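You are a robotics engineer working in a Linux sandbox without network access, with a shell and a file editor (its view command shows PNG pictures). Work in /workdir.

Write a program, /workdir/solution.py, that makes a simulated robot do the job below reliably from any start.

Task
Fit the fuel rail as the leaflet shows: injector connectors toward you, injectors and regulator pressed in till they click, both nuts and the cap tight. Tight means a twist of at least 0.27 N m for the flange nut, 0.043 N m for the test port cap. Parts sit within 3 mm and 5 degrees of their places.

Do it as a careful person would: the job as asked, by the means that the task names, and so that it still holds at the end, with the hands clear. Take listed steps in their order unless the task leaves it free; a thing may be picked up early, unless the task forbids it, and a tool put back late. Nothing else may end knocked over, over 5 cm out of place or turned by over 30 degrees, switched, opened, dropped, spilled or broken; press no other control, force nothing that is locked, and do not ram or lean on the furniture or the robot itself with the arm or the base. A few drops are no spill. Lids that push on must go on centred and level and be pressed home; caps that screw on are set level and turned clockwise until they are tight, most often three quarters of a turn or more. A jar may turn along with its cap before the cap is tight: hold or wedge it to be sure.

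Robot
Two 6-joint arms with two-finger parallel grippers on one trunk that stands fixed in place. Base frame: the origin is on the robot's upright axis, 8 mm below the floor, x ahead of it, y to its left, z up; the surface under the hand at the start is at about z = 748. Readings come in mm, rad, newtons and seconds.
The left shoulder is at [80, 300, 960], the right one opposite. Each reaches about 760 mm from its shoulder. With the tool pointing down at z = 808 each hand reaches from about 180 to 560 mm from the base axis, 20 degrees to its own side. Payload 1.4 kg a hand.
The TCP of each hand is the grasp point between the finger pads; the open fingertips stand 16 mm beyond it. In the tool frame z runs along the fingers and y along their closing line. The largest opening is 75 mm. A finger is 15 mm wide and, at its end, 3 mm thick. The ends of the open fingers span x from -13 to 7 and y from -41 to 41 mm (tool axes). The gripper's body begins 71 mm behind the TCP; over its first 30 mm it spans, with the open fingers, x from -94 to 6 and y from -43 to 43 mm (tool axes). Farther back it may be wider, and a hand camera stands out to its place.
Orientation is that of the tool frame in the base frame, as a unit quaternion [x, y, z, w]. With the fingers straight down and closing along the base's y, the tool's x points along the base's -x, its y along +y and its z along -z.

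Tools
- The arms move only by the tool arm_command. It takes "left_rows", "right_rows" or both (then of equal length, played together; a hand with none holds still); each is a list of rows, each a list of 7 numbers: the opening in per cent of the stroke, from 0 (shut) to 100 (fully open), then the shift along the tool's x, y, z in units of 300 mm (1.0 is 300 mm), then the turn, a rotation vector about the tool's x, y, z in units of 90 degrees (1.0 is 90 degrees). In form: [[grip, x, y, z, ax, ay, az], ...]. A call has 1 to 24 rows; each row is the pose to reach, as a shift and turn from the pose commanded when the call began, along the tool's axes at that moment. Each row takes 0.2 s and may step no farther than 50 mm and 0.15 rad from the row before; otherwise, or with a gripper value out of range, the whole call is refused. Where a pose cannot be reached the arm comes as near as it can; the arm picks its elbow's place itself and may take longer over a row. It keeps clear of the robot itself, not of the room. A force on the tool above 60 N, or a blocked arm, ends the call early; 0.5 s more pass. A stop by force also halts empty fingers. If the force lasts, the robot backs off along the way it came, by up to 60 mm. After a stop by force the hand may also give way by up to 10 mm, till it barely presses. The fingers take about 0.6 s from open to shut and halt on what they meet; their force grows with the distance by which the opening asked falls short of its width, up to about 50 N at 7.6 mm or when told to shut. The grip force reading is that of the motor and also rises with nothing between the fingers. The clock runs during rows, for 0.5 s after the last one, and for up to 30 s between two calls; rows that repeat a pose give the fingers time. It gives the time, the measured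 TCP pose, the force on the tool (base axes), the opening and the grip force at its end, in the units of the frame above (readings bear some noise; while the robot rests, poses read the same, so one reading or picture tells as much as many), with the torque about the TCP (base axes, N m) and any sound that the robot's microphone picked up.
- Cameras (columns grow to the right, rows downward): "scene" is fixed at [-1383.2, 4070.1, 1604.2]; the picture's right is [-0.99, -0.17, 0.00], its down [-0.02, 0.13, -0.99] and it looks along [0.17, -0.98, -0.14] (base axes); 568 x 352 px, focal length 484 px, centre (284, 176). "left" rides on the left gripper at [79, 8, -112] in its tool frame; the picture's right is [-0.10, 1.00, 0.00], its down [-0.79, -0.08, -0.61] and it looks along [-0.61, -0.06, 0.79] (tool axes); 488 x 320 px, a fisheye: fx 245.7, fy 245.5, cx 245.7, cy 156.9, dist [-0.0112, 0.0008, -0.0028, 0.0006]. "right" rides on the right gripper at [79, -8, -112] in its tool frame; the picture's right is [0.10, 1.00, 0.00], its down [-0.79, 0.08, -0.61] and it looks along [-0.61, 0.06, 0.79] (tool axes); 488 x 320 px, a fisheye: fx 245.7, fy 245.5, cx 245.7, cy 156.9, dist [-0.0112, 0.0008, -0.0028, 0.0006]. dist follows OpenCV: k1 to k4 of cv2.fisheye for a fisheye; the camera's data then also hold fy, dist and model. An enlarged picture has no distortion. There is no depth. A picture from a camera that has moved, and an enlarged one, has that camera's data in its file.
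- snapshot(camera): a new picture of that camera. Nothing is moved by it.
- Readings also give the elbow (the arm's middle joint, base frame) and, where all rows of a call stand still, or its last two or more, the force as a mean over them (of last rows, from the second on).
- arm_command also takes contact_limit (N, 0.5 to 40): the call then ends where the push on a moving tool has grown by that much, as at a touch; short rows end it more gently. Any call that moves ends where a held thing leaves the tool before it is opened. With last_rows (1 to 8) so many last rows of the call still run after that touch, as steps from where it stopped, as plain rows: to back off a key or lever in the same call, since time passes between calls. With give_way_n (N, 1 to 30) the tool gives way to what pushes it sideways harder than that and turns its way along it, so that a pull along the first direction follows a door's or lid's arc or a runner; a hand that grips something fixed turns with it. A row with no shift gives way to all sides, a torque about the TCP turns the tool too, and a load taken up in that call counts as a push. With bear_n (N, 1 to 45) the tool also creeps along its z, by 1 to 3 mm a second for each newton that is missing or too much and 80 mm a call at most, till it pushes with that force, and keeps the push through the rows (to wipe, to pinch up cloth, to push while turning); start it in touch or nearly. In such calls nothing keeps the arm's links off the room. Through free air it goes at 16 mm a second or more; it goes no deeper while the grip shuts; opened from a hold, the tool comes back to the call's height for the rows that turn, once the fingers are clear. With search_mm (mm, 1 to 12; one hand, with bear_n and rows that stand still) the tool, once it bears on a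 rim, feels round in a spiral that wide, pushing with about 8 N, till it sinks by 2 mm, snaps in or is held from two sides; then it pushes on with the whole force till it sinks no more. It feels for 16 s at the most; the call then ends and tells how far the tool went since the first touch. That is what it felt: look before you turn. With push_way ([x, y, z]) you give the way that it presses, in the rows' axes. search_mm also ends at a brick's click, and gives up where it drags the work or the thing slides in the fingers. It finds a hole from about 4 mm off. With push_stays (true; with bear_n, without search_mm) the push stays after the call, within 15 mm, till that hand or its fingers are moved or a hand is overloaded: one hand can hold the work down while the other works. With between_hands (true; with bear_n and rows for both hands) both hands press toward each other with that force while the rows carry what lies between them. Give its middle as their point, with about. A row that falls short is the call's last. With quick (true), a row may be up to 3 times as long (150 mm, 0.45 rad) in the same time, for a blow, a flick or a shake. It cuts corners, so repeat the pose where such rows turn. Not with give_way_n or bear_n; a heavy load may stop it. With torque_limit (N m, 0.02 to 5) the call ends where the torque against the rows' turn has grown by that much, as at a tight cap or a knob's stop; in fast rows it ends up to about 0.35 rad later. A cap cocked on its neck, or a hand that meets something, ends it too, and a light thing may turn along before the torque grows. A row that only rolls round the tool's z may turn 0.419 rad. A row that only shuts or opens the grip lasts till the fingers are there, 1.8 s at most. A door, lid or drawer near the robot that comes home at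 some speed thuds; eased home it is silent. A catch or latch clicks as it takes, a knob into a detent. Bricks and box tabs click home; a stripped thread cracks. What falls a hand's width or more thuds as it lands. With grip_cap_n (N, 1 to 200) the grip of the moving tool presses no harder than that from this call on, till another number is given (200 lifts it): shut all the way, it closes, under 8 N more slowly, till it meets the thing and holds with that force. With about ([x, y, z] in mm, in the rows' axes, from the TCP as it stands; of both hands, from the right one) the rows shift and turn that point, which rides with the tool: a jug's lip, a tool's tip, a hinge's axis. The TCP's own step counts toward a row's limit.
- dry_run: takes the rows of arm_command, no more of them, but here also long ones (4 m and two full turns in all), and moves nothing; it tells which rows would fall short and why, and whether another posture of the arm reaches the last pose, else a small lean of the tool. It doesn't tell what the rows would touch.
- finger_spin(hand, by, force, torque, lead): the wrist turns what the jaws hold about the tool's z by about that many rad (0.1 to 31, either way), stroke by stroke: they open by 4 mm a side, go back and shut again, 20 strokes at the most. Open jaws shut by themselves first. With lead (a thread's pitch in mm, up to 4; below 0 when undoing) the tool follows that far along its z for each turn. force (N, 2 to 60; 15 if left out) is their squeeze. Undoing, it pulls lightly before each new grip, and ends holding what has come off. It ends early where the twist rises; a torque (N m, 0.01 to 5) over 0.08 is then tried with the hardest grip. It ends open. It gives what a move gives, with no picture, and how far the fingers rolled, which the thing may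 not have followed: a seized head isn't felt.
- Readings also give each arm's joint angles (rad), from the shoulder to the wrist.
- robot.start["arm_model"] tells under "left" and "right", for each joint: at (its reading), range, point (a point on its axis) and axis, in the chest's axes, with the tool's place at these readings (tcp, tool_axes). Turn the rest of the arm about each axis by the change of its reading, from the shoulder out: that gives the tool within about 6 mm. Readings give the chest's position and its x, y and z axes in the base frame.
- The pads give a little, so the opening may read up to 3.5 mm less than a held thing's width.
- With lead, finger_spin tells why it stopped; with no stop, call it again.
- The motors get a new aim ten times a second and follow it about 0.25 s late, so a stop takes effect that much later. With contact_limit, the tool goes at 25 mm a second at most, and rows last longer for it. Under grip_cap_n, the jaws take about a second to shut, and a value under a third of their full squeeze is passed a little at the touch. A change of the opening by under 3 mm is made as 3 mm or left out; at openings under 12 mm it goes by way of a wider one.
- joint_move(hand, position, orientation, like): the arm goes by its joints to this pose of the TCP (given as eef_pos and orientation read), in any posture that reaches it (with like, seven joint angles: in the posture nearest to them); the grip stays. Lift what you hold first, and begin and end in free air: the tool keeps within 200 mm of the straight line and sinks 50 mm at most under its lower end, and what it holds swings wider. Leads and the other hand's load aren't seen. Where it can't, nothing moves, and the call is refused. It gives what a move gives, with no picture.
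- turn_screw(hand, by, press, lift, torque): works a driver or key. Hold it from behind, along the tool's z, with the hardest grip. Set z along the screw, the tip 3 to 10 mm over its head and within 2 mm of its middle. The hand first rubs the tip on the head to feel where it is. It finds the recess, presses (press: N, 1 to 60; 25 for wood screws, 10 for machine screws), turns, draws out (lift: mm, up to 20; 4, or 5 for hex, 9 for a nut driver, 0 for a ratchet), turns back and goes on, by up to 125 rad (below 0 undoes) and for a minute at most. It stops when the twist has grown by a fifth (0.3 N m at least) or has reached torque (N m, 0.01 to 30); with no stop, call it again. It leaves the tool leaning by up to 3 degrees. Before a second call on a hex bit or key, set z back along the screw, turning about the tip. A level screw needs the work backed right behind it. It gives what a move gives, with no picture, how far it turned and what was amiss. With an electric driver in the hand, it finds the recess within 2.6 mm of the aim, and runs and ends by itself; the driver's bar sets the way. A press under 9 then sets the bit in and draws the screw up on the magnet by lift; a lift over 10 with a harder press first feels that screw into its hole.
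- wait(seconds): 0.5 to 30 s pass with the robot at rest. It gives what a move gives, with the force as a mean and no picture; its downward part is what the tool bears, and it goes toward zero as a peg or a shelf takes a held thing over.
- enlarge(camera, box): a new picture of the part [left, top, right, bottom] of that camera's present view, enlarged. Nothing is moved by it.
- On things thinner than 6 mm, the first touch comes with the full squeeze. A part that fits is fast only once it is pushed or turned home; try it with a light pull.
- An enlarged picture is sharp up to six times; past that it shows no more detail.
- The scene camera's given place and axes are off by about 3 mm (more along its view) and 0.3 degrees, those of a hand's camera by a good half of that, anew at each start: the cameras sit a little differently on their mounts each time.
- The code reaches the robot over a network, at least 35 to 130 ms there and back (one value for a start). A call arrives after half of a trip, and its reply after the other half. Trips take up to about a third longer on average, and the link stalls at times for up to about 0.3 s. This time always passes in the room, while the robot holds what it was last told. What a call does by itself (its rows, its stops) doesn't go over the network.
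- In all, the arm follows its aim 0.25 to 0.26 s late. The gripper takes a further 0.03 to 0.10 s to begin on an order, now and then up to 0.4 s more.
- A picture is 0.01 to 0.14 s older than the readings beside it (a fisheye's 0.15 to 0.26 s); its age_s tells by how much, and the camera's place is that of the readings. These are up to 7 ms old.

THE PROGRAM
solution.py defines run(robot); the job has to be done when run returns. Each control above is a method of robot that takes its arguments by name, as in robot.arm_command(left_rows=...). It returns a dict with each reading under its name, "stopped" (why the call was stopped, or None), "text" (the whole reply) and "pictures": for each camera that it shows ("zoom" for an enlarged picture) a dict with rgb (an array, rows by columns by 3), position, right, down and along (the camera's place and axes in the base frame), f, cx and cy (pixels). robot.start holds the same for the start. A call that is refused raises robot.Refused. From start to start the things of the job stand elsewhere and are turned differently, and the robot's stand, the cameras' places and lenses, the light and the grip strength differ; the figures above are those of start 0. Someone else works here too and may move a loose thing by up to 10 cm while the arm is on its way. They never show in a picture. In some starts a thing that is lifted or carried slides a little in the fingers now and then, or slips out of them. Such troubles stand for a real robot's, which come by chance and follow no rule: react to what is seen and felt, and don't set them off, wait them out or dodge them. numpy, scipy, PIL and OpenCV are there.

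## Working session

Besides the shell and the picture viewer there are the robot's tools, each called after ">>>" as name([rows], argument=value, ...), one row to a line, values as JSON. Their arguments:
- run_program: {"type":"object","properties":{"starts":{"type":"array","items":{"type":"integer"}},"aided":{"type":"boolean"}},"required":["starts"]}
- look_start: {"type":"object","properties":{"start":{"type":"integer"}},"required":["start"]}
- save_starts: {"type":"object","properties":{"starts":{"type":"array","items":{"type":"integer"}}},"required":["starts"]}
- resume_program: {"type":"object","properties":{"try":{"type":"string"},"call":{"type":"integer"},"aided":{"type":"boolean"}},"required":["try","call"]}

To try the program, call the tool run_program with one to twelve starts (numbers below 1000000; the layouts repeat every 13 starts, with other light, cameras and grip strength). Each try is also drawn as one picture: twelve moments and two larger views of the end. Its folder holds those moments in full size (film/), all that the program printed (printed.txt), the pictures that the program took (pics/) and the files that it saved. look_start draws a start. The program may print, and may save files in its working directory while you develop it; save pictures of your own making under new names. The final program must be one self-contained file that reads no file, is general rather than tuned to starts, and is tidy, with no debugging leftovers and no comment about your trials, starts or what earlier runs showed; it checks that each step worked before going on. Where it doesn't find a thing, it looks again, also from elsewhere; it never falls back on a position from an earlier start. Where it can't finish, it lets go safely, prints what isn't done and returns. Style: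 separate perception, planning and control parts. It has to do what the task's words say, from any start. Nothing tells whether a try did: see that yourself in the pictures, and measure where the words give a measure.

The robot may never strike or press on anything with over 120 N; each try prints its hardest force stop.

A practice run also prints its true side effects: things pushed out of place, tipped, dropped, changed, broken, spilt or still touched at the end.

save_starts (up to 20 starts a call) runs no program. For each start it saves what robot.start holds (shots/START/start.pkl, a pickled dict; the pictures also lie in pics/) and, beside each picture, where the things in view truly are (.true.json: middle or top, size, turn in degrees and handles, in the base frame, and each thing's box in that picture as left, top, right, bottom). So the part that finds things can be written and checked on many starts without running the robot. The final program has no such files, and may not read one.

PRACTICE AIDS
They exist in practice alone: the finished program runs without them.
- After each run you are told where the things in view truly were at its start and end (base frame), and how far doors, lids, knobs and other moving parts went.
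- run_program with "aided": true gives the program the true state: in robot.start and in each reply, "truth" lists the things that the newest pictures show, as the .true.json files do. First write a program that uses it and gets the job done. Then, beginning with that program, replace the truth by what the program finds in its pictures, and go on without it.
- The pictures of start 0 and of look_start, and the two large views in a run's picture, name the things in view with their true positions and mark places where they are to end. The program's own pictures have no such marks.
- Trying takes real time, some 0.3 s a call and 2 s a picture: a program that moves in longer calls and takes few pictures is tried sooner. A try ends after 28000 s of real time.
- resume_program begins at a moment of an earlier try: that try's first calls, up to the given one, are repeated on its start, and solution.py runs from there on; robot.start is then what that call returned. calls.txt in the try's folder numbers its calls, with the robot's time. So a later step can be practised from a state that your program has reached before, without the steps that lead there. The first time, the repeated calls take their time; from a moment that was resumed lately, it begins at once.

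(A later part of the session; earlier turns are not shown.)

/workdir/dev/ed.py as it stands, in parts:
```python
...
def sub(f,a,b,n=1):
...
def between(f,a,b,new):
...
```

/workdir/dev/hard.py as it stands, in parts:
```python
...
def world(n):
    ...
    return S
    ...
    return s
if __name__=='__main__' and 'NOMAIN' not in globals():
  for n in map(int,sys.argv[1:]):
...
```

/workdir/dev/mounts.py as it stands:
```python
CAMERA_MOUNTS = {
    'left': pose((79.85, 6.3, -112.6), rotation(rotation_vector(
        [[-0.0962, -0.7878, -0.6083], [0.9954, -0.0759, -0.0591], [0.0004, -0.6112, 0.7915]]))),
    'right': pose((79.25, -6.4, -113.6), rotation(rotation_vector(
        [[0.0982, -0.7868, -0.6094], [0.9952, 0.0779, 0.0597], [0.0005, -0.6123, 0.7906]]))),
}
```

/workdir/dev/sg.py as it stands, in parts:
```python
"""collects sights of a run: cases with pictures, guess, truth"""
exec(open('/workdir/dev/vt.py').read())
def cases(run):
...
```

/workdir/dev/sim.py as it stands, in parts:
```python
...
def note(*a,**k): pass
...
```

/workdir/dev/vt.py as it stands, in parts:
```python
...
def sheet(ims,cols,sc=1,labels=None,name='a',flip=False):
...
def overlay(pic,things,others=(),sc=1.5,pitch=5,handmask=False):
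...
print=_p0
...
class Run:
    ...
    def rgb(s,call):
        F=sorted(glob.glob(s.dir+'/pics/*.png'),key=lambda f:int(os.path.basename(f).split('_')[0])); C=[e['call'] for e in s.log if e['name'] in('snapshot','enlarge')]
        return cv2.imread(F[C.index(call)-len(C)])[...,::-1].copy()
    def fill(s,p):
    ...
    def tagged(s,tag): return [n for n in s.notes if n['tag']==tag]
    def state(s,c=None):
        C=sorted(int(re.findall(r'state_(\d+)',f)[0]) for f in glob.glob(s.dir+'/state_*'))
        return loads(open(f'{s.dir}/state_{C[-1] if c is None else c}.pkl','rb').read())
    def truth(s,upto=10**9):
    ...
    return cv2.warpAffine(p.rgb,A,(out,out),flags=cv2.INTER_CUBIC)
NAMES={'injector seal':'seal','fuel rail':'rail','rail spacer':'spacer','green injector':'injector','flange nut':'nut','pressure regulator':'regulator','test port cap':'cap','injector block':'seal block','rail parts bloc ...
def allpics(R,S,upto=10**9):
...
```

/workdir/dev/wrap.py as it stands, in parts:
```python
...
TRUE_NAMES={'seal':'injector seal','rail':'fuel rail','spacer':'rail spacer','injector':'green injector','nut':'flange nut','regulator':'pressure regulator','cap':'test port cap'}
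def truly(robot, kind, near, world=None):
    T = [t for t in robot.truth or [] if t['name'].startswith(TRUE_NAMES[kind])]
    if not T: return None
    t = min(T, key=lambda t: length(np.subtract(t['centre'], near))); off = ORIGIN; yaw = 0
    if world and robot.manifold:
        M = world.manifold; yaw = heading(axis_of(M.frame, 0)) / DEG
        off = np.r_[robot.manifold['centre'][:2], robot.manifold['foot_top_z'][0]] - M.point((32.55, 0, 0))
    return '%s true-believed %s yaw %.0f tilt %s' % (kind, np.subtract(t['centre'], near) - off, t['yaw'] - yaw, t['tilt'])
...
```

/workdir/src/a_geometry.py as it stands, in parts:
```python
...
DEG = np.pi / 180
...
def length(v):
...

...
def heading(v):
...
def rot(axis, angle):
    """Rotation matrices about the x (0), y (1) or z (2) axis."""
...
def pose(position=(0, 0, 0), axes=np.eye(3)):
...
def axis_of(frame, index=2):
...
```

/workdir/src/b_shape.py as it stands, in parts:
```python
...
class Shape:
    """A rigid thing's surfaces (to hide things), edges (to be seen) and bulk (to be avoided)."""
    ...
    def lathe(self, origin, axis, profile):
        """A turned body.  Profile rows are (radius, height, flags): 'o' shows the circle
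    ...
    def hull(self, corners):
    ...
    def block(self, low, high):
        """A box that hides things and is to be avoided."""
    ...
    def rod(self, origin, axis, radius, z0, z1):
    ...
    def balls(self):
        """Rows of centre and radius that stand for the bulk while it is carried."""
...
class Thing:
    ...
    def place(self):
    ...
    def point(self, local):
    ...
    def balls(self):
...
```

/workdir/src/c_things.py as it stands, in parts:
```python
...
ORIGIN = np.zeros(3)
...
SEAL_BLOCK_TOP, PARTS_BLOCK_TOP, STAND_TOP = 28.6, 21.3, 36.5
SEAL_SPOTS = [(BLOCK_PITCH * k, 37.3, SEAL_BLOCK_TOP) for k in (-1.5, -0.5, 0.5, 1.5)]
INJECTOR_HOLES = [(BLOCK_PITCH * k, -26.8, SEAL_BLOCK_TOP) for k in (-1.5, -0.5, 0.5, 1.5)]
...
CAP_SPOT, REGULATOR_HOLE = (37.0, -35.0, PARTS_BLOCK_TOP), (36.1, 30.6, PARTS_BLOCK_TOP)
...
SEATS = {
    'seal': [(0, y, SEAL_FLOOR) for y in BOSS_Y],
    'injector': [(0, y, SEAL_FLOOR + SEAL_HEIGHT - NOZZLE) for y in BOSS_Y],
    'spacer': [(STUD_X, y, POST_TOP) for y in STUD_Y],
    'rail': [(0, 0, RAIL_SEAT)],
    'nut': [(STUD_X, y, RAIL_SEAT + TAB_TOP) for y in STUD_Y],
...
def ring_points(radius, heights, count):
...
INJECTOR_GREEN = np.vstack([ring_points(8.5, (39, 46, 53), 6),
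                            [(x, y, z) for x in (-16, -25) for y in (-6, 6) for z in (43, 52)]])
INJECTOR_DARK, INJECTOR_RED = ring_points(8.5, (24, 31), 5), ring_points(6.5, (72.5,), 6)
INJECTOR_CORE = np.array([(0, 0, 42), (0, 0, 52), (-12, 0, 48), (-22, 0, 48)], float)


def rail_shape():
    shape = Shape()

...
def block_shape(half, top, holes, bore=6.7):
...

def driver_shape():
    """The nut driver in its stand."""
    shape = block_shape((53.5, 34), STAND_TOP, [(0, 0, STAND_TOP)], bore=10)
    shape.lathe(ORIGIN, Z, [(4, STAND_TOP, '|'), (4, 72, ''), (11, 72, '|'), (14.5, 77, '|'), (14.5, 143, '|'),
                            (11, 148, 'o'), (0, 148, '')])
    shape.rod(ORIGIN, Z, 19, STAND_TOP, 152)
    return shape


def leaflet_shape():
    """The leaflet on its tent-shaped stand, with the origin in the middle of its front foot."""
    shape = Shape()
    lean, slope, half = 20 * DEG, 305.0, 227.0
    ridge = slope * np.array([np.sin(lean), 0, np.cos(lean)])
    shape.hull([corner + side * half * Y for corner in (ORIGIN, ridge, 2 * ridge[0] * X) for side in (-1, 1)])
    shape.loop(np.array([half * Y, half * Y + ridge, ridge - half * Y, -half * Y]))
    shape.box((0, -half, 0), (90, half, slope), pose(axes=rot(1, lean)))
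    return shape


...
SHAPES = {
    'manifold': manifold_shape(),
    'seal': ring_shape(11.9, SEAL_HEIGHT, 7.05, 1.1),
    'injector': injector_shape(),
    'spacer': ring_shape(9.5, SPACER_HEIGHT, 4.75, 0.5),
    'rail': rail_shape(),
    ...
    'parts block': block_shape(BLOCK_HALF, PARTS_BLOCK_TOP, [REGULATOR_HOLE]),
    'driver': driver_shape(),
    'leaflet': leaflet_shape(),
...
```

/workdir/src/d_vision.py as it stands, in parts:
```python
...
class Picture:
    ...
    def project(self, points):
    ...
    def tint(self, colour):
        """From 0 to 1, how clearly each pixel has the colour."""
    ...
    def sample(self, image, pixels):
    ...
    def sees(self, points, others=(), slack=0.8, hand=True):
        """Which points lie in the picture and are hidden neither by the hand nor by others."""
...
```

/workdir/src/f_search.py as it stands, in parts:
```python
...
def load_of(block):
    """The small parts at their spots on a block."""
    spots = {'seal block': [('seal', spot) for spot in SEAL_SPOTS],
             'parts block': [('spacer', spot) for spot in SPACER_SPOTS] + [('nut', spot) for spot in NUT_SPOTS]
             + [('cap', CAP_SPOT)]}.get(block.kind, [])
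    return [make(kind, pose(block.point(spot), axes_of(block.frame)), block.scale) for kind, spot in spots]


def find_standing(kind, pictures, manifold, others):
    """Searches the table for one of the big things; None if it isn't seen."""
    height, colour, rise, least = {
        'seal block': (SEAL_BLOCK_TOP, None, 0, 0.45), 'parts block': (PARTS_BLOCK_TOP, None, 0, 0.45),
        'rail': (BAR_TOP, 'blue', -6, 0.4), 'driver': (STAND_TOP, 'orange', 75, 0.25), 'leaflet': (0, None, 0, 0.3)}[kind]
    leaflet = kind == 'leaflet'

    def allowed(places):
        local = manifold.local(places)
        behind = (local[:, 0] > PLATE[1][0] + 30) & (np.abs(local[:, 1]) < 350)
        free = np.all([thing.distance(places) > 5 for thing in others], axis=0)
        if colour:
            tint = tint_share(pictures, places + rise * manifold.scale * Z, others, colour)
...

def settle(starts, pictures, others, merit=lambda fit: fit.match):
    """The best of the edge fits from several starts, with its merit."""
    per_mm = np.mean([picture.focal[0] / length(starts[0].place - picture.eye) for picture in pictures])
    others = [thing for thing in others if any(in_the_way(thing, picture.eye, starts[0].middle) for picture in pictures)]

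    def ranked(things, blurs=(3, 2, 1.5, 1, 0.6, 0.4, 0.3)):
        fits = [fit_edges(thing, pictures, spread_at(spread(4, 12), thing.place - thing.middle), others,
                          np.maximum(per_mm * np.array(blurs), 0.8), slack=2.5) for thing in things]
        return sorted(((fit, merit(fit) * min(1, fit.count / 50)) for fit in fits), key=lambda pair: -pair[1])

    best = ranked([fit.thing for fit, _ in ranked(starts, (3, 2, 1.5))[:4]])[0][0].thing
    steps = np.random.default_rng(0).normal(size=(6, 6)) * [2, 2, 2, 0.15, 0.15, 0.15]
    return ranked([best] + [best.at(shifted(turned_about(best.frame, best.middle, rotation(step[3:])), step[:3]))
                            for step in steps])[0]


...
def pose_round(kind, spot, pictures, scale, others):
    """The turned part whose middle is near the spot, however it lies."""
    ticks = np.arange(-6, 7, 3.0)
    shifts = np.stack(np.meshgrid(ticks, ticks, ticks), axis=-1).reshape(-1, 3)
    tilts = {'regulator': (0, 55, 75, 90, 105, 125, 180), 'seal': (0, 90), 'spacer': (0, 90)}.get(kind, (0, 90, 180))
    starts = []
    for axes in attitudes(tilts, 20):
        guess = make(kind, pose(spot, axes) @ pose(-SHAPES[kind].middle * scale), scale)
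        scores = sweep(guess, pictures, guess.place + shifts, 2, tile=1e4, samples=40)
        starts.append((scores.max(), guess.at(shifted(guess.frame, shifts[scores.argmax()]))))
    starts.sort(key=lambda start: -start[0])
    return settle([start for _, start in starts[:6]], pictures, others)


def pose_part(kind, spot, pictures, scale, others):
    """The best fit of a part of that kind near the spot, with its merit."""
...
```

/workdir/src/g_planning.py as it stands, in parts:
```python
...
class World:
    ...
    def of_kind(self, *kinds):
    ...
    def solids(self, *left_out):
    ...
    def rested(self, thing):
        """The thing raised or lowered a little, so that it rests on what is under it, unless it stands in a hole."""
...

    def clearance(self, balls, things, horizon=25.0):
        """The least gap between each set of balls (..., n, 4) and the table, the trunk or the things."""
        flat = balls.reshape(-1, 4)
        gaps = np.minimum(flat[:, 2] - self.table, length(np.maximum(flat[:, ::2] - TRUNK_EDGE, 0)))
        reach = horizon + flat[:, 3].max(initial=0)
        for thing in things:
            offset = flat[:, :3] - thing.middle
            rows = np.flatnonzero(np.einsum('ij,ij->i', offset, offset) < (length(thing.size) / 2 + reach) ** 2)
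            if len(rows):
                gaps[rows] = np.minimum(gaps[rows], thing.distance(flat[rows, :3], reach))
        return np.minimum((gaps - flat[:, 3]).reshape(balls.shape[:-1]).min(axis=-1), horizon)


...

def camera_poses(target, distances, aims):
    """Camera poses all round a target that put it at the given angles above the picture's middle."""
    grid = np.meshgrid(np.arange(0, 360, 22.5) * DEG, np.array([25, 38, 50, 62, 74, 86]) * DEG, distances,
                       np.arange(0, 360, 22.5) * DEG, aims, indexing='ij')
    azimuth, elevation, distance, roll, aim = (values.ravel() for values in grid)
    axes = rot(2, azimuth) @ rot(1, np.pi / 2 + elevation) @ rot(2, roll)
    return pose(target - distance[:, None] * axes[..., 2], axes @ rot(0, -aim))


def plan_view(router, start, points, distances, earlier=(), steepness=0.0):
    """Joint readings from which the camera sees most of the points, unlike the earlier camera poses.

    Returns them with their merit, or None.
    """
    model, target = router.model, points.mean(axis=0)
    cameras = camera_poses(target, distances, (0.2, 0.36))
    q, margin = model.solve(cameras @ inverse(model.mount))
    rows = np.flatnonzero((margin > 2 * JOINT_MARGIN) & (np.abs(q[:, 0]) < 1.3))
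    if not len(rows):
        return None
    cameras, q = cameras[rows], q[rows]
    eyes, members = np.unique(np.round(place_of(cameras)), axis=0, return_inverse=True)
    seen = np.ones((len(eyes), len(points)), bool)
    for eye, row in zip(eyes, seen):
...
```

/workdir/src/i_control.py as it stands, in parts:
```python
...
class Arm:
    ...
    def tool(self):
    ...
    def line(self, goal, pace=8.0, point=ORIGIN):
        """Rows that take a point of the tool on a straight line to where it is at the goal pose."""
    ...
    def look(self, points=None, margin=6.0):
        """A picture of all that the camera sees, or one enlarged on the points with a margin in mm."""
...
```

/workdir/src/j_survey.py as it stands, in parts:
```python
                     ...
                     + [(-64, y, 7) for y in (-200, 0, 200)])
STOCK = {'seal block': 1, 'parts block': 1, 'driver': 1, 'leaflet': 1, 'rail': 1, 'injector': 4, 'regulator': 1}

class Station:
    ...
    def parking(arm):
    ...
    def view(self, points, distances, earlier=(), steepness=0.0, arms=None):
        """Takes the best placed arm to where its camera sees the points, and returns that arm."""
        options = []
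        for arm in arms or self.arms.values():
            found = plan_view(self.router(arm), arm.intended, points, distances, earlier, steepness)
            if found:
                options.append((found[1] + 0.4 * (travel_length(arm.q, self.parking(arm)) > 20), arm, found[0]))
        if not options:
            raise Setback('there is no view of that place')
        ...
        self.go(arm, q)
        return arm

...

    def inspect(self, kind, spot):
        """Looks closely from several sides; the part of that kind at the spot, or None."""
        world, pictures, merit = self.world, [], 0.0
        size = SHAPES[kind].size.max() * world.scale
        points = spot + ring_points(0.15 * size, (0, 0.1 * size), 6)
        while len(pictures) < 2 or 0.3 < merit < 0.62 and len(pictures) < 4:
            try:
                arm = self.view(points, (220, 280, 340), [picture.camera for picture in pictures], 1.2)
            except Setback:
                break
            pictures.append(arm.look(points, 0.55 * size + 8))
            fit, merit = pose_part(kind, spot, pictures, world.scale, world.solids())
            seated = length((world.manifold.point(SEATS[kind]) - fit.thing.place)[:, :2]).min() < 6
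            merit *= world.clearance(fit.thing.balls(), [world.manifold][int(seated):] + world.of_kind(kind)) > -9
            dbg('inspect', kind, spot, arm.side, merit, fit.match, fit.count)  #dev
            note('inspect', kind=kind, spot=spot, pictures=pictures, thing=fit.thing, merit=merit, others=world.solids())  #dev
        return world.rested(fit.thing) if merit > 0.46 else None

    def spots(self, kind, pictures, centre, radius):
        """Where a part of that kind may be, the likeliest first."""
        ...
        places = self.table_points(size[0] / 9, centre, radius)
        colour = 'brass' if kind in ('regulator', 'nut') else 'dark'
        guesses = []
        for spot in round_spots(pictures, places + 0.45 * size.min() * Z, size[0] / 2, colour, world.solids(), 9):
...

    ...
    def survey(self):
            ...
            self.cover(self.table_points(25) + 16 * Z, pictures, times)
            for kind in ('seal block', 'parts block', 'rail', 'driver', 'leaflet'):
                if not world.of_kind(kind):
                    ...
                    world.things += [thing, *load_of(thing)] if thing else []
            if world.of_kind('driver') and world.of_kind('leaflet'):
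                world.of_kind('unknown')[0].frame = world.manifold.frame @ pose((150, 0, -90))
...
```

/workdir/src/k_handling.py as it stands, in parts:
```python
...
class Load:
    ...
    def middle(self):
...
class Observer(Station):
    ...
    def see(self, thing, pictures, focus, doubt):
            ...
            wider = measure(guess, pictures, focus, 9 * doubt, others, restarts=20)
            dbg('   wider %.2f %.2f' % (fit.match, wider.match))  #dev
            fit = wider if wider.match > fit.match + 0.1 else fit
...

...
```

```bash
cd /workdir && cat > /tmp/a.py <<'E'
exec(open('/workdir/dev/vt.py').read())
for d in sorted(glob.glob('/workdir/runs/048_*')+glob.glob('/workdir/runs/052_*'))[::2]:
    R=Run(os.path.basename(d)+'/'); S=R.state(min(int(re.findall(r'state_(\d+)',f)[0]) for f in glob.glob(d+'/state_*'))); T=R.truth(130); s=S.world.scale
    for t in T:
        if t['name']=='nut driver': 
            st=[u for u in T if 'driver stand' in u['name']][0]; D=S.world.of_kind('driver')
            print(d[-11:],'%.3f'%s,t['centre'],np.array(t['size'])/s,(np.array(t['foot_top_z'])-st['foot_top_z'][0])/s,t['tilt'],np.array(st['size'])/s,np.subtract(t['centre'],st['centre'])[:2],D and D[0].place[:2]-st['centre'][:2])
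print(t if 0 else [u for u in T if 'driver' in u['name']])
a=S.arms['right']; print(a.model.tool(S.parking(a)))
E
python3 /tmp/a.py; grep -h "RESULT.*injector" runs/052*/dbg.txt | awk '{print $3,$5,$(NF-2),$NF}' | tr '\n' ';'
```

```text
048_start25 0.976 [520.0, -462.0, 811.0] [ 30.73  26.63 139.32] [  8.2  147.52] 0 [ 68.64 107.56  36.88] [0. 0.] [-3.14 -6.92]
048_start28 0.873 [417.0, -436.0, 802.0] [ 30.94  27.5  139.81] [  8.02 147.84] 0 [ 68.76 107.73  36.67] [0. 0.] [-5.97  2.01]
048_start31 0.870 [513.0, -484.0, 800.0] [ 31.03  26.43 139.06] [  8.04 147.11] 0 [ 68.96 106.88  36.78] [0. 0.] [ 0.08 -0.99]
048_start33 0.919 [548.0, -473.0, 812.0] [ 31.56  27.21 139.32] [  8.71 148.03] 0 [ 68.57 107.76  37.01] [0. 0.] [ 1.64 -4.78]
048_start35 0.875 [464.0, -421.0, 804.0] [ 30.86  27.43 139.46] [  9.14 148.6 ] 0 [ 68.59 107.45  36.58] [0. 0.] [ 0.87 -2.71]
048_start39 1.000 [555.0, -497.0, 826.0] [ 31.01  27.01 139.05] [  9.   148.05] 0 [ 68.02 107.04  36.01] [0. 0.] [ 2.63 -1.53]
052_start40 0.959 [433.0, -721.0, 813.0] [ 31.29  27.11 138.7 ] [  9.39 148.08] 0 [ 68.83 107.41  36.5 ] [0. 0.] [-0.98 -1.9 ]
052_start42 0.931 [465.0, -521.0, 804.0] [ 31.16  26.86 138.6 ] [  8.6  148.27] 0 [ 68.76 107.44  36.53] [0. 0.] [-1.8  -0.52]
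052_start46 0.923 [548.0, -473.0, 812.0] [ 31.42  27.09 138.68] [  8.67 147.35] 0 [ 68.26 107.26  36.84] [0. 0.] [ 1.26 -5.97]
052_start48 0.881 [463.0, -421.0, 804.0] [ 30.63  27.23 138.41] [  9.08 147.49] 0 [ 68.07 106.64  36.3 ] [0. 0.] [0.81 1.7 ]
052_start50 0.907 [622.0, -448.0, 813.0] [ 30.86  26.45 138.86] [  8.82 147.68] 0 [ 68.33 106.9   36.37] [0. 0.] [-8.57  2.72]
052_start53 0.958 [433.0, -722.0, 813.0] [ 31.33  27.15 138.88] [  9.4  148.28] 0 [ 68.92 107.55  36.55] [0. 0.] [ 0.12 -7.42]
[{'name': 'nut driver stand', 'centre': [433.0, -722.0, 756.0], 'size': [66.0, 103.0, 35.0], 'yaw': -74.0, 'tilt': 0, 'foot_top_z': [738.0, 773.0]}, {'name': 'nut driver', 'centre': [433.0, -722.0, 813.0], 'size': [30.0, 26.0, 133.0], 'yaw': -74.0, 'tilt': 0, 'foot_top_z': [747.0, 880.0]}]
[[  -0.9     0.43    0.11  308.82]
 [   0.43    0.9    -0.03 -411.77]
 [  -0.11    0.02   -0.99 1036.46]
 [   0.      0.      0.      1.  ]]
0.9 0.7 -91 0;0.4 1.0 -90 0;1.1 1.0 -94 0;0.9 1.1 -91 0;0.7 1.5 -95 0;0.4 2.3 -96 0;0.5 0.8 -93 0;0.6 1.4 -94 0;0.5 1.3 -89 0;0.5 4.3 -91 0;0.6 1.2 -91 0;0.6 0.9 -92 0;0.6 4.0 -88 0;0.5 1.2 -88 0;0.7 1.6 -83 0;0.9 1.3 -85 0;0.4 5.0 -82 0;0.5 1.3 -82 0;0.8 1.2 -85 0;0.9 1.0 -85 0;1.2 1.9 -85 0;1.5 11.0 -72 0;0.9 11.6 -72 0;0.5 11.8 -72 0;0.5 11.6 -72 0;0.6 11.8 -72 0;0.5 11.7 -72 0;0.6 11.7 -72 0;0.8 11.5 -72 0;0.4 1.7 -84 0;0.6 1.5 -84 0;0.7 1.1 -86 0;0.3 1.0 -89 0;0.6 1.4 -87 0;1.2 0.7 -83 0;1.0 1.6 -85 0;0.5 0.9 -87 0;1.1 1.1 -90 0;1.8 0.3 -93 0;0.4 0.7 -91 0;0.7 1.2 -91 0;2.4 2.2 -94 0;0.5 1.4 -97 0;0.4 1.2 -97 0;
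```

```bash
cd /workdir && cat > /tmp/a.py <<'E'
exec(open('/workdir/dev/vt.py').read())
for d in sorted(glob.glob('/workdir/runs/052_*')):
    R=Run(os.path.basename(d)+'/'); S=R.state(); T=R.truth(); s=S.world.scale; M=S.world.manifold
    m=[t for t in T if 'manifold' in t['name']][0]
    I=[t for t in T if t['name'].startswith('green') and t['tilt']==0 and abs(t['foot_top_z'][0]-m['foot_top_z'][0]-57.7*s)<2]
    r=[t['yaw'] for t in T if t['name']=='fuel rail'][-1:]
    print(d[-7:],'mine %.1f'%(heading(axis_of(M.frame,0))/DEG),m['yaw'],r,[(int(t['yaw']),int(t['size'][0]),int(t['size'][1])) for t in I])
E
python3 /tmp/a.py
```

```text
Traceback (most recent call last):
  File "/tmp/a.py", line 4, in <module>
    m=[t for t in T if 'manifold' in t['name']][0]
      ~~~~~~~~~~~~~~~~~~~~~~~~~~~~~~~~~~~~~~~~~^^^
IndexError: list index out of range
```

```bash
cd /workdir && sed -i "s/    m=\[t for t in T if 'manifold' in t\['name'\]\]\[0\]/    m=dict(yaw=None,foot_top_z=[M.place[2]])/; s/57.7\*s)<2/57.7*s)<8/" /tmp/a.py && python3 /tmp/a.py; python3 - <<'E'
exec(open('/workdir/dev/vt.py').read())
print({t['name'] for t in Run('052_start40/').truth()})
E
```

```text
start40 mine -2.4 None [-92.0] [(152, 22, 38), (-90, 22, 38), (-91, 22, 38), (-91, 22, 38), (-94, 22, 38)]
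start41 mine -5.2 None [-95.0] [(-177, 20, 35), (-94, 20, 35), (-93, 20, 35), (-96, 20, 35), (-95, 20, 35)]
start42 mine 0.9 None [-89.0] [(-152, 21, 37), (-92, 21, 37), (-89, 21, 37), (-88, 21, 37), (-91, 21, 37)]
start45 mine -4.5 None [-94.0] []
start46 mine 5.2 None [-85.0] [(-148, 21, 37), (-178, 21, 37), (-82, 21, 37), (-83, 21, 37), (-85, 21, 37), (-85, 21, 37)]
start47 mine -1.4 None [-100.0] []
start48 mine 5.7 None [-83.0] [(-85, 20, 35), (-85, 20, 35), (-72, 20, 35)]
start49 mine 1.9 None [-89.0] []
start50 mine 3.6 None [-86.0] [(-89, 20, 36), (-84, 20, 36), (-86, 20, 36), (-84, 20, 36)]
start51 mine 5.2 None [-85.0] [(-152, 22, 39), (-148, 22, 39), (-87, 22, 39), (-87, 22, 39), (-83, 22, 39), (-85, 22, 39)]
start53 mine -2.4 None [-92.0] [(121, 22, 38), (-93, 22, 38), (-91, 22, 38), (-90, 22, 38), (-91, 22, 38)]
start54 mine -5.2 None [-91.0] [(-97, 20, 35), (-97, 20, 35), (-94, 20, 35)]
{'flange nut', 'rail parts block', 'fuel rail', 'test port cap', 'nut driver', 'injector seal', 'green injector', 'pressure regulator', 'rail spacer', 'nut driver stand', 'leaflet', 'small parts block', 'copper paste tub', 'injector block'}
```

```bash
cd /workdir && grep -n "inspect\|SETBACK\|round" runs/052_start47/dbg.txt | sed -n '14,60p' | cut -c1-150; python3 - <<'E'
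exec(open('/workdir/dev/vt.py').read())
for n in ('052_start40/','052_start47/'): print([(t['name'],t['centre']) for t in Run(n).truth() if t['name'] in('small parts block','copper paste tub')])
print([(t['centre']) for t in Run(n).truth() if t['name'] in('injector seal',)])
E
```

```text
90:[162] SETBACK there is no way to bring the injector to its place
183:[280] SETBACK the seal is not where it was
186:[285] inspect seal [388.99 172.02 771.28] right 0.11017446136714328 0.11017446136714328 209
187:[287] inspect seal [388.99 172.02 771.28] right 0.19848733489638865 0.19848733489638865 410
193:[299] round [0.16 0.14 0.07 0.07 0.06 0.06 0.06 0.05 0.05]
194:[301] inspect seal [354.86  87.95 746.81] right 0.0 0.6865023249881693 37
195:[303] inspect seal [354.86  87.95 746.81] right 0.7745475278552209 0.7745475278552209 88
199:[303] SETBACK there is no way to bring the seal to its place
207:[307] SETBACK there is no way to bring the seal to its place
215:[315] SETBACK the seal is not where it was
221:[317] SETBACK there is no way to bring the seal to its place
233:[323] SETBACK the seal is not where it was
236:[327] inspect seal [346.87  96.33 779.11] left 0.6154063235749972 0.6154063235749972 122
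237:[329] inspect seal [346.87  96.33 779.11] left 0.596150961669489 0.596150961669489 351
238:[332] inspect seal [346.87  96.33 779.11] left 0.587112541475074 0.587112541475074 688
239:[335] inspect seal [346.87  96.33 779.11] left 0.5544956190832396 0.5544956190832396 927
243:[335] SETBACK there is no way to bring the seal to its place
249:[337] SETBACK there is no way to bring the seal to its place
[('small parts block', [465.0, 836.0, 754.0]), ('copper paste tub', [872.0, 230.0, 789.0])]
[('copper paste tub', [952.0, 334.0, 786.0]), ('small parts block', [537.0, 936.0, 757.0])]
[[564.0, 168.0, 771.0], [564.0, 168.0, 793.0], [509.0, -35.0, 827.0], [507.0, 169.0, 771.0], [506.0, 169.0, 793.0], [504.0, -114.0, 827.0], [450.0, 173.0, 773.0], [451.0, 174.0, 795.0], [503.0, -194.0, 826.0], [392.0, 172.0, 771.0], [378.0, 116.0, 771.0], [504.0, -195.0, 808.0], [506.0, -114.0, 808.0], [509.0, -33.0, 808.0]]
```

```bash
cd /workdir && sed -n '183,250p' runs/052_start47/dbg.txt | grep -v "snatch\|patch" | cut -c1-130; cat > /tmp/a.py <<'E'
exec(open('/workdir/dev/vt.py').read())
R=Run('052_start47/'); N=[n for n in R.tagged('inspect') if n['call'] in (303,335)]; ims=[]
for n in N:
    print(n['thing'].middle,axis_of(n['thing'].frame))
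    for p in n['pictures']: ims.append(overlay(R.fill(p),[n['thing']],n['others'],1))
sheet(ims,3,.6)
E
python3 /tmp/a.py
```

```text
[280] SETBACK the seal is not where it was
[282]    wider 0.05 0.20
[282]    see  seal m 0.20 n 207 [-10.41  28.54   5.02] [-7.38  4.28  0.31]
[285] inspect seal [388.99 172.02 771.28] right 0.11017446136714328 0.11017446136714328 209
[287] inspect seal [388.99 172.02 771.28] right 0.19848733489638865 0.19848733489638865 410
[299] round [0.16 0.14 0.07 0.07 0.06 0.06 0.06 0.05 0.05]
[301] inspect seal [354.86  87.95 746.81] right 0.0 0.6865023249881693 37
[303] inspect seal [354.86  87.95 746.81] right 0.7745475278552209 0.7745475278552209 88
[303]  plan seal inf 
[303] SETBACK there is no way to bring the seal to its place
[305]    wider 0.60 0.56
[305]    see  seal m 0.60 n 57 [-0.76  0.9  -1.96] [ 0.12 -0.09 -0.22]
[306]    see  seal block m 0.76 n 369 [0.61 0.43 5.31] [ 0.06  0.1  -0.05]
[307]    see  rail m 0.74 n 284 [ 0.31  0.34 -2.13] [ 0.08 -0.01 -0.07]
[307]  plan seal inf 
[307] SETBACK there is no way to bring the seal to its place
[309]    wider 0.52 0.74
[309]    see  seal m 0.74 n 164 [-7.81  1.38  5.21] [-0.15  0.21  0.28]
[310]    see  seal block m 0.75 n 381 [-0.31  0.68  1.59] [-0.01  0.12 -0.01]
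[311]    see  rail m 0.76 n 267 [ 0.31  0.05 -2.09] [ 0.07 -0.   -0.04]
[311]  plan seal 2.72 L(15/0>45/0)up404,-108 R(0/0>0/0)
[315]    wider 0.30 0.40
[315]    see  seal m 0.40 n 180 [ 6.83 23.88  0.87] [ 0.4   5.34 -0.6 ]
[315] SETBACK the seal is not where it was
[317]    wider 0.38 0.71
[317]    see  seal m 0.71 n 217 [-5.43 -0.47  1.25] [ 0.37 15.11  0.12]
[317]  plan seal inf 
[317] SETBACK there is no way to bring the seal to its place
[319]    wider 0.61 0.64
[319]    see  seal m 0.61 n 131 [-5.57 -1.01 -2.5 ] [-0.02 -0.33  0.05]
[319]  plan seal 4.43 L(28/14>49/0)up416,96 R(19/0>20/0)
[321]    wider 0.28 0.54
[321]    see  seal m 0.54 n 237 [-3.86  7.18  1.8 ] [ 0.25 12.86  0.73]
[321]   room -5.8 -0.20510764326011421 [0. 0. 0.]
[321]  plan seal 3.09 L(37/1>50/0)up416,96 R(19/0>20/0)
[323]    wider 0.49 0.39
[323]    see  seal m 0.49 n 236 [2.19 0.02 0.06] [ 0.09  5.5  -0.19]
[323] SETBACK the seal is not where it was
[325]    wider 0.51 0.54
[325]    see  seal m 0.51 n 127 [ 0.31 -1.55 -0.63] [ 0.03  0.62 -0.81]
[327] inspect seal [346.87  96.33 779.11] left 0.6154063235749972 0.6154063235749972 122
[329] inspect seal [346.87  96.33 779.11] left 0.596150961669489 0.596150961669489 351
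[332] inspect seal [346.87  96.33 779.11] left 0.587112541475074 0.587112541475074 688
[335] inspect seal [346.87  96.33 779.11] left 0.5544956190832396 0.5544956190832396 927
[335]  plan seal inf 
[335] SETBACK there is no way to bring the seal to its place
[337]    wider 0.28 0.53
[337]    see  seal m 0.53 n 224 [-12.78   7.3    4.76] [ -0.47 -25.24  -0.55]
[337]  plan seal inf 
[337] SETBACK there is no way to bring the seal to its place
[339]    see  seal m 0.69 n 215 [8.35 2.46 3.35] [-0.44 -4.7   0.58]
[359.03  88.97 747.96] [ 0.87 -0.03  0.49]
[354.32  89.58 764.51] [-1.    0.03 -0.01]
```

View /workdir/pics/a.png

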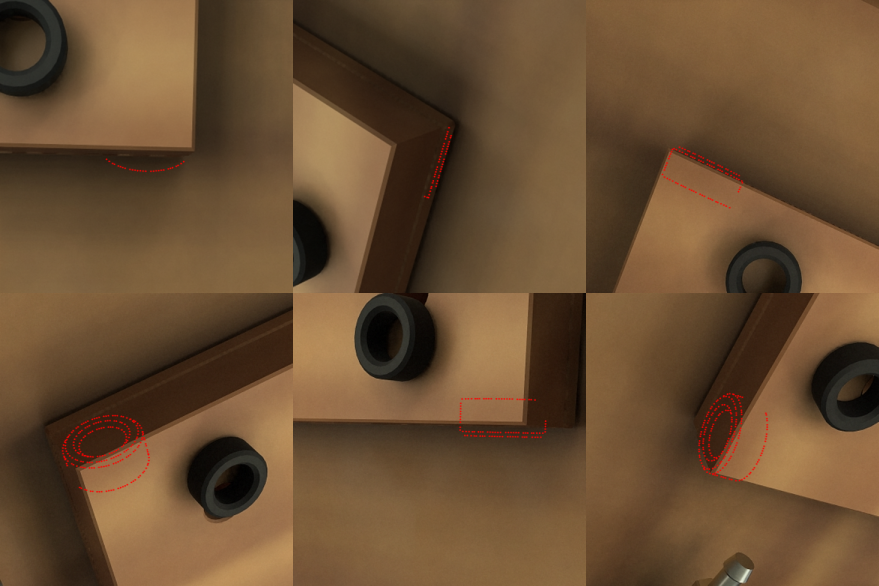

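```bash
cd /workdir && cat > dev/cs.py <<'E'
exec(open('/workdir/dev/vt.py').read())
from collections import defaultdict
TINTS={'seal':('dark',ring_points(9.5,(5,9),8)),'spacer':('dark',ring_points(7,(8,16,24),6)),'cap':('dark',ring_points(4.5,(4,9,14),5)),
 'nut':('brass',ring_points(6,(2,7),6)),'regulator':('brass',ring_points(12,(22,31,40),6)),'injector':('green',INJECTOR_GREEN)}
def share(thing,pictures,others):
    c,P=TINTS[thing.kind]; P=thing.point(P); V=[p.sees(P,others) for p in pictures]
    v=np.concatenate([p.sample(p.tint(c),p.project(P))[s] for p,s in zip(pictures,V)]); rgb=np.vstack([p.sample(p.rgb,p.project(P))[s] for p,s in zip(pictures,V)])
    return (v.mean() if len(v) else 0),np.mean(V),np.median(rgb,0) if len(v) else np.zeros(3)
if __name__=='__main__':
  E=defaultdict(list)
  for d in sorted(glob.glob('/workdir/runs/052_*')):
    R=Run(os.path.basename(d)+'/'); F=sorted(glob.glob(R.dir+'/pics/*.png'),key=lambda f:int(os.path.basename(f).split('_')[0])); C=[e['call'] for e in R.log if e['name'] in('snapshot','enlarge')]
    R.rgb=lambda call:cv2.imread(F[C.index(call)-len(C)])[...,::-1].copy()
    cnt=Counter()
    for n in R.tagged('measure'):
        t=n['fit']
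        if t.kind not in TINTS or n['held'] or n['match']<.5: continue
        cnt[t.kind]+=1
        if t.kind in('nut','cap') and cnt[t.kind]>4 and cnt[t.kind]%5: continue
        T=[u for u in R.by[n['picture'].call]['reply'].get('truth',[]) if u['name']==TRUE_NAMES[t.kind]]
        true=any(length(np.subtract(u['centre'],t.middle))<14 for u in T)
        s,v,rgb=share(t,[R.fill(n['picture'])],n['others']); n['picture']._fields={}; n['picture'].rgb=None
        E[t.kind,true].append((s,v,n['match'],rgb[0]/(rgb[2]+5)))
        if true and s<.4 and t.kind not in('nut',): print(d[-2:],n['call'],t.kind,'%.2f %.2f'%(s,v),rgb,end='; ')
  print()
  for k,v in sorted(E.items()): v=np.array(v); print(k,len(v),*[np.percentile(v[:,i],[0,5,50,95,100]) for i in range(4)])
E
python3 dev/cs.py | cut -c1-2500
```

```text
40 424 injector 0.38 1.00 [21.5 29.  14. ]; 40 553 spacer 0.09 0.67 [74.  49.  31.5]; 40 578 spacer 0.33 0.83 [67. 44. 33.]; 41 356 injector 0.38 1.00 [38.5 59.5 36. ]; 46 445 injector 0.33 0.85 [37.5 43.  35. ]; 47 151 injector 0.00 0.00 [0. 0. 0.]; 48 138 injector 0.33 0.88 [52. 79. 54.]; 48 153 injector 0.33 0.81 [67. 89. 62.]; 50 329 injector 0.29 1.00 [42. 40. 30.]; 50 374 injector 0.30 1.00 [56.  55.5 40.5]; 50 377 injector 0.27 1.00 [42.  41.5 27.5]; 50 404 injector 0.38 0.42 [76. 95. 90.]; 50 406 injector 0.26 0.23 [95.  97.  60.5]; 50 427 injector 0.38 1.00 [66. 76. 46.]; 50 451 injector 0.34 0.92 [53.5 61.  40.5]; 51 279 injector 0.36 1.00 [51.  55.5 27.5]; 53 558 spacer 0.18 0.83 [73. 44. 30.]; 
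('cap', True) 41 [0.78 0.84 0.97 1.   1.  ] [0.87 0.87 0.87 1.   1.  ] [0.71 0.75 0.81 0.85 0.87] [0.73 0.78 1.11 1.74 1.81]
('injector', False) 1 [0.64 0.64 0.64 0.64 0.64] [0.96 0.96 0.96 0.96 0.96] [0.77 0.77 0.77 0.77 0.77] [0.97 0.97 0.97 0.97 0.97]
('injector', True) 314 [0.   0.45 0.88 1.   1.  ] [0.   0.81 1.   1.   1.  ] [0.51 0.64 0.75 0.81 0.86] [0.   0.55 0.77 1.12 1.57]
('nut', True) 86 [0.1  0.92 1.   1.   1.  ] [0.25 0.5  0.83 1.   1.  ] [0.54 0.65 0.8  0.85 0.88] [0.82 1.79 2.59 5.12 5.63]
('regulator', False) 1 [0.85 0.85 0.85 0.85 0.85] [0.67 0.67 0.67 0.67 0.67] [0.76 0.76 0.76 0.76 0.76] [1.9 1.9 1.9 1.9 1.9]
('regulator', True) 37 [0.78 1.   1.   1.   1.  ] [0.89 1.   1.   1.   1.  ] [0.65 0.69 0.76 0.8  0.86] [1.72 2.25 3.16 3.56 3.77]
('seal', False) 10 [0.   0.21 0.72 1.   1.  ] [0.06 0.37 1.   1.   1.  ] [0.51 0.52 0.65 0.85 0.86] [0.93 0.95 2.12 2.38 2.42]
('seal', True) 147 [0.65 0.93 1.   1.   1.  ] [1. 1. 1. 1. 1.] [0.7  0.74 0.81 0.86 0.89] [0.78 0.84 0.99 1.14 1.19]
('spacer', True) 42 [0.09 0.34 0.89 1.   1.  ] [0.67 0.67 1.   1.   1.  ] [0.73 0.78 0.84 0.88 0.88] [1.76 2.02 2.31 2.93 3.09]
```

```bash
cd /workdir && cp -r src /tmp/src_052 && cat > /tmp/e.py <<'E'
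exec(open('/workdir/dev/ed.py').read())
# --- things
between('c_things','def driver_shape():','def leaflet_shape():','''def driver_shape():
    """The nut driver; the flats of its handle face as those of a nut."""
    shape = Shape()
    shape.lathe(ORIGIN, Z, [(0, 0, ''), (DRIVER_NOSE, 0, 'o|'), (DRIVER_NOSE, 20, 'o'), (4, 24, '|'), (4, 63.3, ''),
                            (11, 63.3, '|'), (13.4, 68.3, ''), (13.4, 134.3, '|'), (11, 139.2, 'o'), (0, 139.2, '')])
    corners = ring_points(15.5, [0], 6)
    shape.hull(np.vstack([corners + 70 * Z, corners + 133 * Z]))
    for corner in corners:
        shape.line(corner + 70 * Z, corner + 133 * Z)
    for radius, low, high in ((DRIVER_NOSE, 0, 24), (4, 24, 63.3), (13.5, 63.3, 139.2)):
        shape.rod(ORIGIN, Z, radius, low, high)
    return shape


''')
sub('c_things',"    'driver': driver_shape(),","    'stand': block_shape((34.3, 53.7), STAND_TOP, [STAND_TOP * Z], bore=10),\n    'driver': driver_shape(),")
sub('c_things',"SEAL_SPOTS =","DRIVER_DEPTH, DRIVER_NOSE = 27.8, 9.0\nSEAL_SPOTS =")
sub('c_things',"INJECTOR_CORE = np.array([(0, 0, 42), (0, 0, 52), (-12, 0, 48), (-22, 0, 48)], float)\n","""INJECTOR_CORE = np.array([(0, 0, 42), (0, 0, 52), (-12, 0, 48), (-22, 0, 48)], float)
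COLOURS = {'seal': ('dark', ring_points(9.5, (5, 9), 8)), 'cap': ('dark', ring_points(4.5, (4, 9, 14), 5)),
           'nut': ('brass', ring_points(6, (2, 7), 6)), 'regulator': ('brass', ring_points(12, (22, 31, 40), 6)),
           'driver': ('orange', ring_points(8, (80, 100, 120), 4))}
""")
# --- search
sub('f_search',"""             + [('cap', CAP_SPOT)]}.get(block.kind, [])""","""             + [('cap', CAP_SPOT)], 'stand': [('driver', (STAND_TOP - DRIVER_DEPTH) * Z)]}.get(block.kind, [])""")
sub('f_search',"'driver': (STAND_TOP, 'orange', 75, 0.25)","'stand': (STAND_TOP, 'orange', 75, 0.25)")
sub('f_search',"def settle(starts, pictures, others, merit=lambda fit: fit.match):",'''def likeness(fit, pictures, others):
    """The match of a fit's edges, lessened where the pictures lack the thing's colour."""
    if fit.thing.kind not in COLOURS:
        return fit.match
    colour, points = COLOURS[fit.thing.kind]
    points = fit.thing.point(points)
    tints = np.concatenate([picture.sample(picture.tint(colour), picture.project(points))[picture.sees(points, others)]
                            for picture in pictures])
    return fit.match * min(1, (tints.sum() + 1) / (0.7 * len(tints) + 1))


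def settle(starts, pictures, others, merit):''')
sub('f_search',"    return settle([start for _, start in starts[:6]], pictures, others)","    return settle([start for _, start in starts[:6]], pictures, others, lambda fit: likeness(fit, pictures, others))")
# --- views for a loaded arm
sub('g_planning','''def camera_poses(target, distances, aims):
    """Camera poses all round a target that put it at the given angles above the picture's middle."""
    grid = np.meshgrid(np.arange(0, 360, 22.5) * DEG, np.array([25, 38, 50, 62, 74, 86]) * DEG, distances,
                       np.arange(0, 360, 22.5) * DEG, aims, indexing='ij')
    azimuth, elevation, distance, roll, aim = (values.ravel() for values in grid)
    axes = rot(2, azimuth) @ rot(1, np.pi / 2 + elevation) @ rot(2, roll)
    return pose(target - distance[:, None] * axes[..., 2], axes @ rot(0, -aim))
''','''def camera_poses(target, distances, aims, asides):
    """Camera poses all round a target that put it at the given angles above and beside the picture's middle."""
    grid = np.meshgrid(np.arange(0, 360, 22.5) * DEG, np.array([25, 38, 50, 62, 74, 86]) * DEG, distances,
                       np.arange(0, 360, 22.5) * DEG, aims, asides, indexing='ij')
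    azimuth, elevation, distance, roll, aim, aside = (values.ravel() for values in grid)
    axes = rot(2, azimuth) @ rot(1, np.pi / 2 + elevation) @ rot(2, roll)
    return pose(target - distance[:, None] * axes[..., 2], axes @ rot(1, aside) @ rot(0, -aim))
''')
sub('g_planning',"def plan_view(router, start, points, distances, earlier=(), steepness=0.0):","def plan_view(router, start, points, distances, earlier=(), steepness=0.0, loaded=False):")
sub('g_planning',"    Returns them with their merit, or None.\n","    A loaded hand looks past its load.  Returns the readings with their merit, or None.\n")
sub('g_planning',"    cameras = camera_poses(target, distances, (0.2, 0.36))","    cameras = camera_poses(target, distances, *(((0.28,), (-0.45, 0.45)) if loaded else ((0.2, 0.36), (0.0,))))")
sub('j_survey',"points, distances, earlier, steepness)\n            if found","points, distances, earlier, steepness, bool(arm.load))\n            if found")
sub('j_survey',"'parts block': 1, 'driver': 1,","'parts block': 1, 'stand': 1,")
sub('j_survey',"'rail', 'driver', 'leaflet'):","'rail', 'stand', 'leaflet'):")
sub('j_survey',"world.of_kind('driver') and","world.of_kind('stand') and")
between('j_survey',"    def inspect(self, kind, spot):","    def spots(self",'''    def inspect(self, kind, spot):
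        """Looks closely from several sides; the part of that kind at the spot, or None."""
        world, pictures, merit = self.world, [], 0.0
        size, least = SHAPES[kind].size.max() * world.scale, 0.58 if kind in ('seal', 'spacer', 'cap') else 0.46
        points = spot + ring_points(0.15 * size, (0, 0.1 * size), 6)
        while len(pictures) < 2 or 0.3 < merit < 0.62 and len(pictures) < 4:
            try:
                arm = self.view(points, (220, 280, 340), [picture.camera for picture in pictures], 1.2)
            except Setback:
                break
            pictures.append(arm.look(points, 0.55 * size + 8))
            fit, merit = pose_part(kind, spot, pictures, world.scale, world.solids())
            shown = np.mean([picture.sees(fit.thing.balls()[:, :3], world.solids()) for picture in pictures])
            merit *= min(1, shown / 0.3) * world.has_space_for(fit.thing)
            dbg('inspect', kind, spot, arm.side, 'merit %.2f match %.2f shown %.2f' % (merit, fit.match, shown), fit.count)  #dev
            note('inspect', kind=kind, spot=spot, pictures=pictures, thing=fit.thing, merit=merit, others=world.solids())  #dev
        return world.rested(fit.thing) if merit > least else None

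''')
sub('g_planning',"    def clearance(self, balls",'''    def has_space_for(self, thing):
        """Whether a thing can be where it seems to be, and isn't deep in another one."""
        holes = [block.point(INJECTOR_HOLES) for block in self.of_kind('seal block')]
        holes += [block.point([REGULATOR_HOLE]) for block in self.of_kind('parts block')]
        holes += [stand.place for stand in self.of_kind('stand')] + [self.manifold.point(seats) for seats in SEATS.values()]
        housed = length((np.vstack(holes) - thing.place)[:, :2]).min() < 6
        return self.clearance(thing.balls(), self.of_kind(thing.kind) if housed else self.solids()) > -9

    def clearance(self, balls''')
sub('j_survey',"        colour = 'brass' if kind in ('regulator', 'nut') else 'dark'\n","        colour = COLOURS[kind][0] if kind in COLOURS else 'dark'\n")
E
cat dev/ed.py; python3 /tmp/e.py && cat > /tmp/a.py <<'E'
exec(open('/workdir/dev/vt.py').read())
def dbg(*a): global L; L=a[1]
D=sorted(glob.glob('/workdir/runs/048_*')+glob.glob('/workdir/runs/052_*'))[int(sys.argv[1])::2]
for d in D:
    R=Run(os.path.basename(d)+'/'); c=min(int(re.findall(r'state_(\d+)',f)[0]) for f in glob.glob(d+'/state_*')); S=R.state(c)
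    P=allpics(R,S,c); W=S.world; t=find_standing('stand',P,W.manifold,[W.manifold]+W.of_kind('seal block','parts block'))
    st=[u for u in R.truth(c) if 'driver stand' in u['name']][0]
    print(d[-11:],np.sort(L)[::-1][:4],t and (t.place[:2]-st['centre'][:2],round((heading(axis_of(t.frame,0))/DEG-st['yaw']+90)%180-90)))
E
(python3 /tmp/a.py 0 > /tmp/o0 2>&1 & python3 /tmp/a.py 1 > /tmp/o1 2>&1; wait); cat /tmp/o0 /tmp/o1
```

```text
import re
def sub(f,a,b,n=1):
    f='/workdir/'+f; s=open(f).read(); assert a in s,(f,a); open(f,'w').write(s.replace(a,b,n))
def between(f,a,b,new):
    f='/workdir/'+f; s=open(f).read(); i=s.index(a); j=s.index(b,i+1) if b else len(s); open(f,'w').write(s[:i]+new+s[j:])
[359.03  88.97 747.96] [ 0.87 -0.03  0.49]
[354.32  89.58 764.51] [-1.    0.03 -0.01]
[359.03  88.97 747.96] [ 0.87 -0.03  0.49]
[354.32  89.58 764.51] [-1.    0.03 -0.01]Traceback (most recent call last):
  File "/tmp/e.py", line 3, in <module>
    between('c_things','def driver_shape():','def leaflet_shape():','''def driver_shape():
    ~~~~~~~^^^^^^^^^^^^^^^^^^^^^^^^^^^^^^^^^^^^^^^^^^^^^^^^^^^^^^^^^^^^^^^^^^^^^^^^^^^^^^^
        """The nut driver; the flats of its handle face as those of a nut."""
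        ^^^^^^^^^^^^^^^^^^^^^^^^^^^^^^^^^^^^^^^^^^^^^^^^^^^^^^^^^^^^^^^^^^^^^
    ...<11 lines>...
    
    
    ''')
    ^^^^
  File "<string>", line 5, in between
FileNotFoundError: [Errno 2] No such file or directory: '/workdir/c_things'
```

```bash
cd /workdir && sed -i "s#f='/workdir/'+f;#f='/workdir/'+(f if '/' in f else f'src/{f}.py');#" dev/ed.py && python3 /tmp/e.py; cat > /tmp/a.py <<'E'
exec(open('/workdir/dev/vt.py').read())
def dbg(*a): global L; L=a[1]
D=sorted(glob.glob('/workdir/runs/048_*')+glob.glob('/workdir/runs/052_*'))[int(sys.argv[1])::2]
for d in D:
    R=Run(os.path.basename(d)+'/'); c=min(int(re.findall(r'state_(\d+)',f)[0]) for f in glob.glob(d+'/state_*')); S=R.state(c)
    P=allpics(R,S,c); W=S.world; t=find_standing('stand',P,W.manifold,[W.manifold]+W.of_kind('seal block','parts block'))
    st=[u for u in R.truth(c) if 'driver stand' in u['name']][0]
    print(d[-11:],np.sort(L)[::-1][:7:2],t and (t.place[:2]-st['centre'][:2],round((heading(axis_of(t.frame,0))/DEG-st['yaw']+90)%180-90)))
E
(python3 /tmp/a.py 0 > /tmp/o0 2>&1 & python3 /tmp/a.py 1 > /tmp/o1 2>&1; wait); cat /tmp/o0 /tmp/o1
```

```text
048_start25 [0.5  0.5  0.5  0.32] (array([-3.26, -6.62]), -1)
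048_start28 [0.56 0.55 0.54 0.31] (array([-6.42,  3.12]), 0)
048_start31 [0.56 0.54 0.42 0.35] (array([0.01, 0.39]), 0)
048_start33 [0.59 0.59 0.4  0.32] (array([ 1.9 , -3.78]), 0)
048_start35 [0.54 0.4  0.35 0.34] (array([ 2.02, -1.23]), 0)
048_start39 [0.51 0.44 0.32 0.32] (array([ 0.92, -0.7 ]), 0)
052_start40 [0.46 0.32 0.27 0.25] (array([-2.  , -1.64]), 0)
052_start42 [0.51 0.5  0.49 0.28] (array([-1.03, -0.51]), 1)
052_start46 [0.56 0.56 0.55 0.35] (array([ 1.32, -4.92]), 0)
052_start48 [0.59 0.58 0.58 0.54] (array([0.16, 2.44]), 1)
052_start50 [0.54 0.43 0.36 0.3 ] (array([-8.07,  4.05]), 0)
052_start53 [0.44 0.24 0.23 0.23] (array([ 6.03, -5.2 ]), 0)
048_start27 [0.5  0.38 0.34 0.34] (array([1.11, 0.13]), 1)
048_start29 [0.54 0.54 0.53 0.31] (array([-1.3 ,  0.65]), 1)
048_start32 [0.57 0.56 0.54 0.52] (array([-9.84,  2.9 ]), 0)
048_start34 [0.54 0.54 0.53 0.41] (array([-0.39, -0.73]), 0)
048_start36 [0.42 0.4  0.37 0.27] (array([1.16, 5.86]), -1)
048_start43 [0.55 0.55 0.38 0.28] (array([ 0.19, -1.1 ]), 1)
052_start41 [0.6  0.59 0.59 0.34] (array([-4.03,  3.47]), 1)
052_start45 [0.62 0.61 0.61 0.6 ] (array([-9.74,  3.14]), -1)
052_start47 [0.52 0.52 0.51 0.43] (array([ 0.55, -0.92]), 1)
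052_start49 [0.54 0.54 0.33 0.3 ] (array([0.32, 2.39]), 1)
052_start51 [0.43 0.43 0.42 0.32] (array([-3.18, -3.32]), 0)
052_start54 [0.53 0.53 0.53 0.34] (array([-3.75,  5.94]), 2)
```

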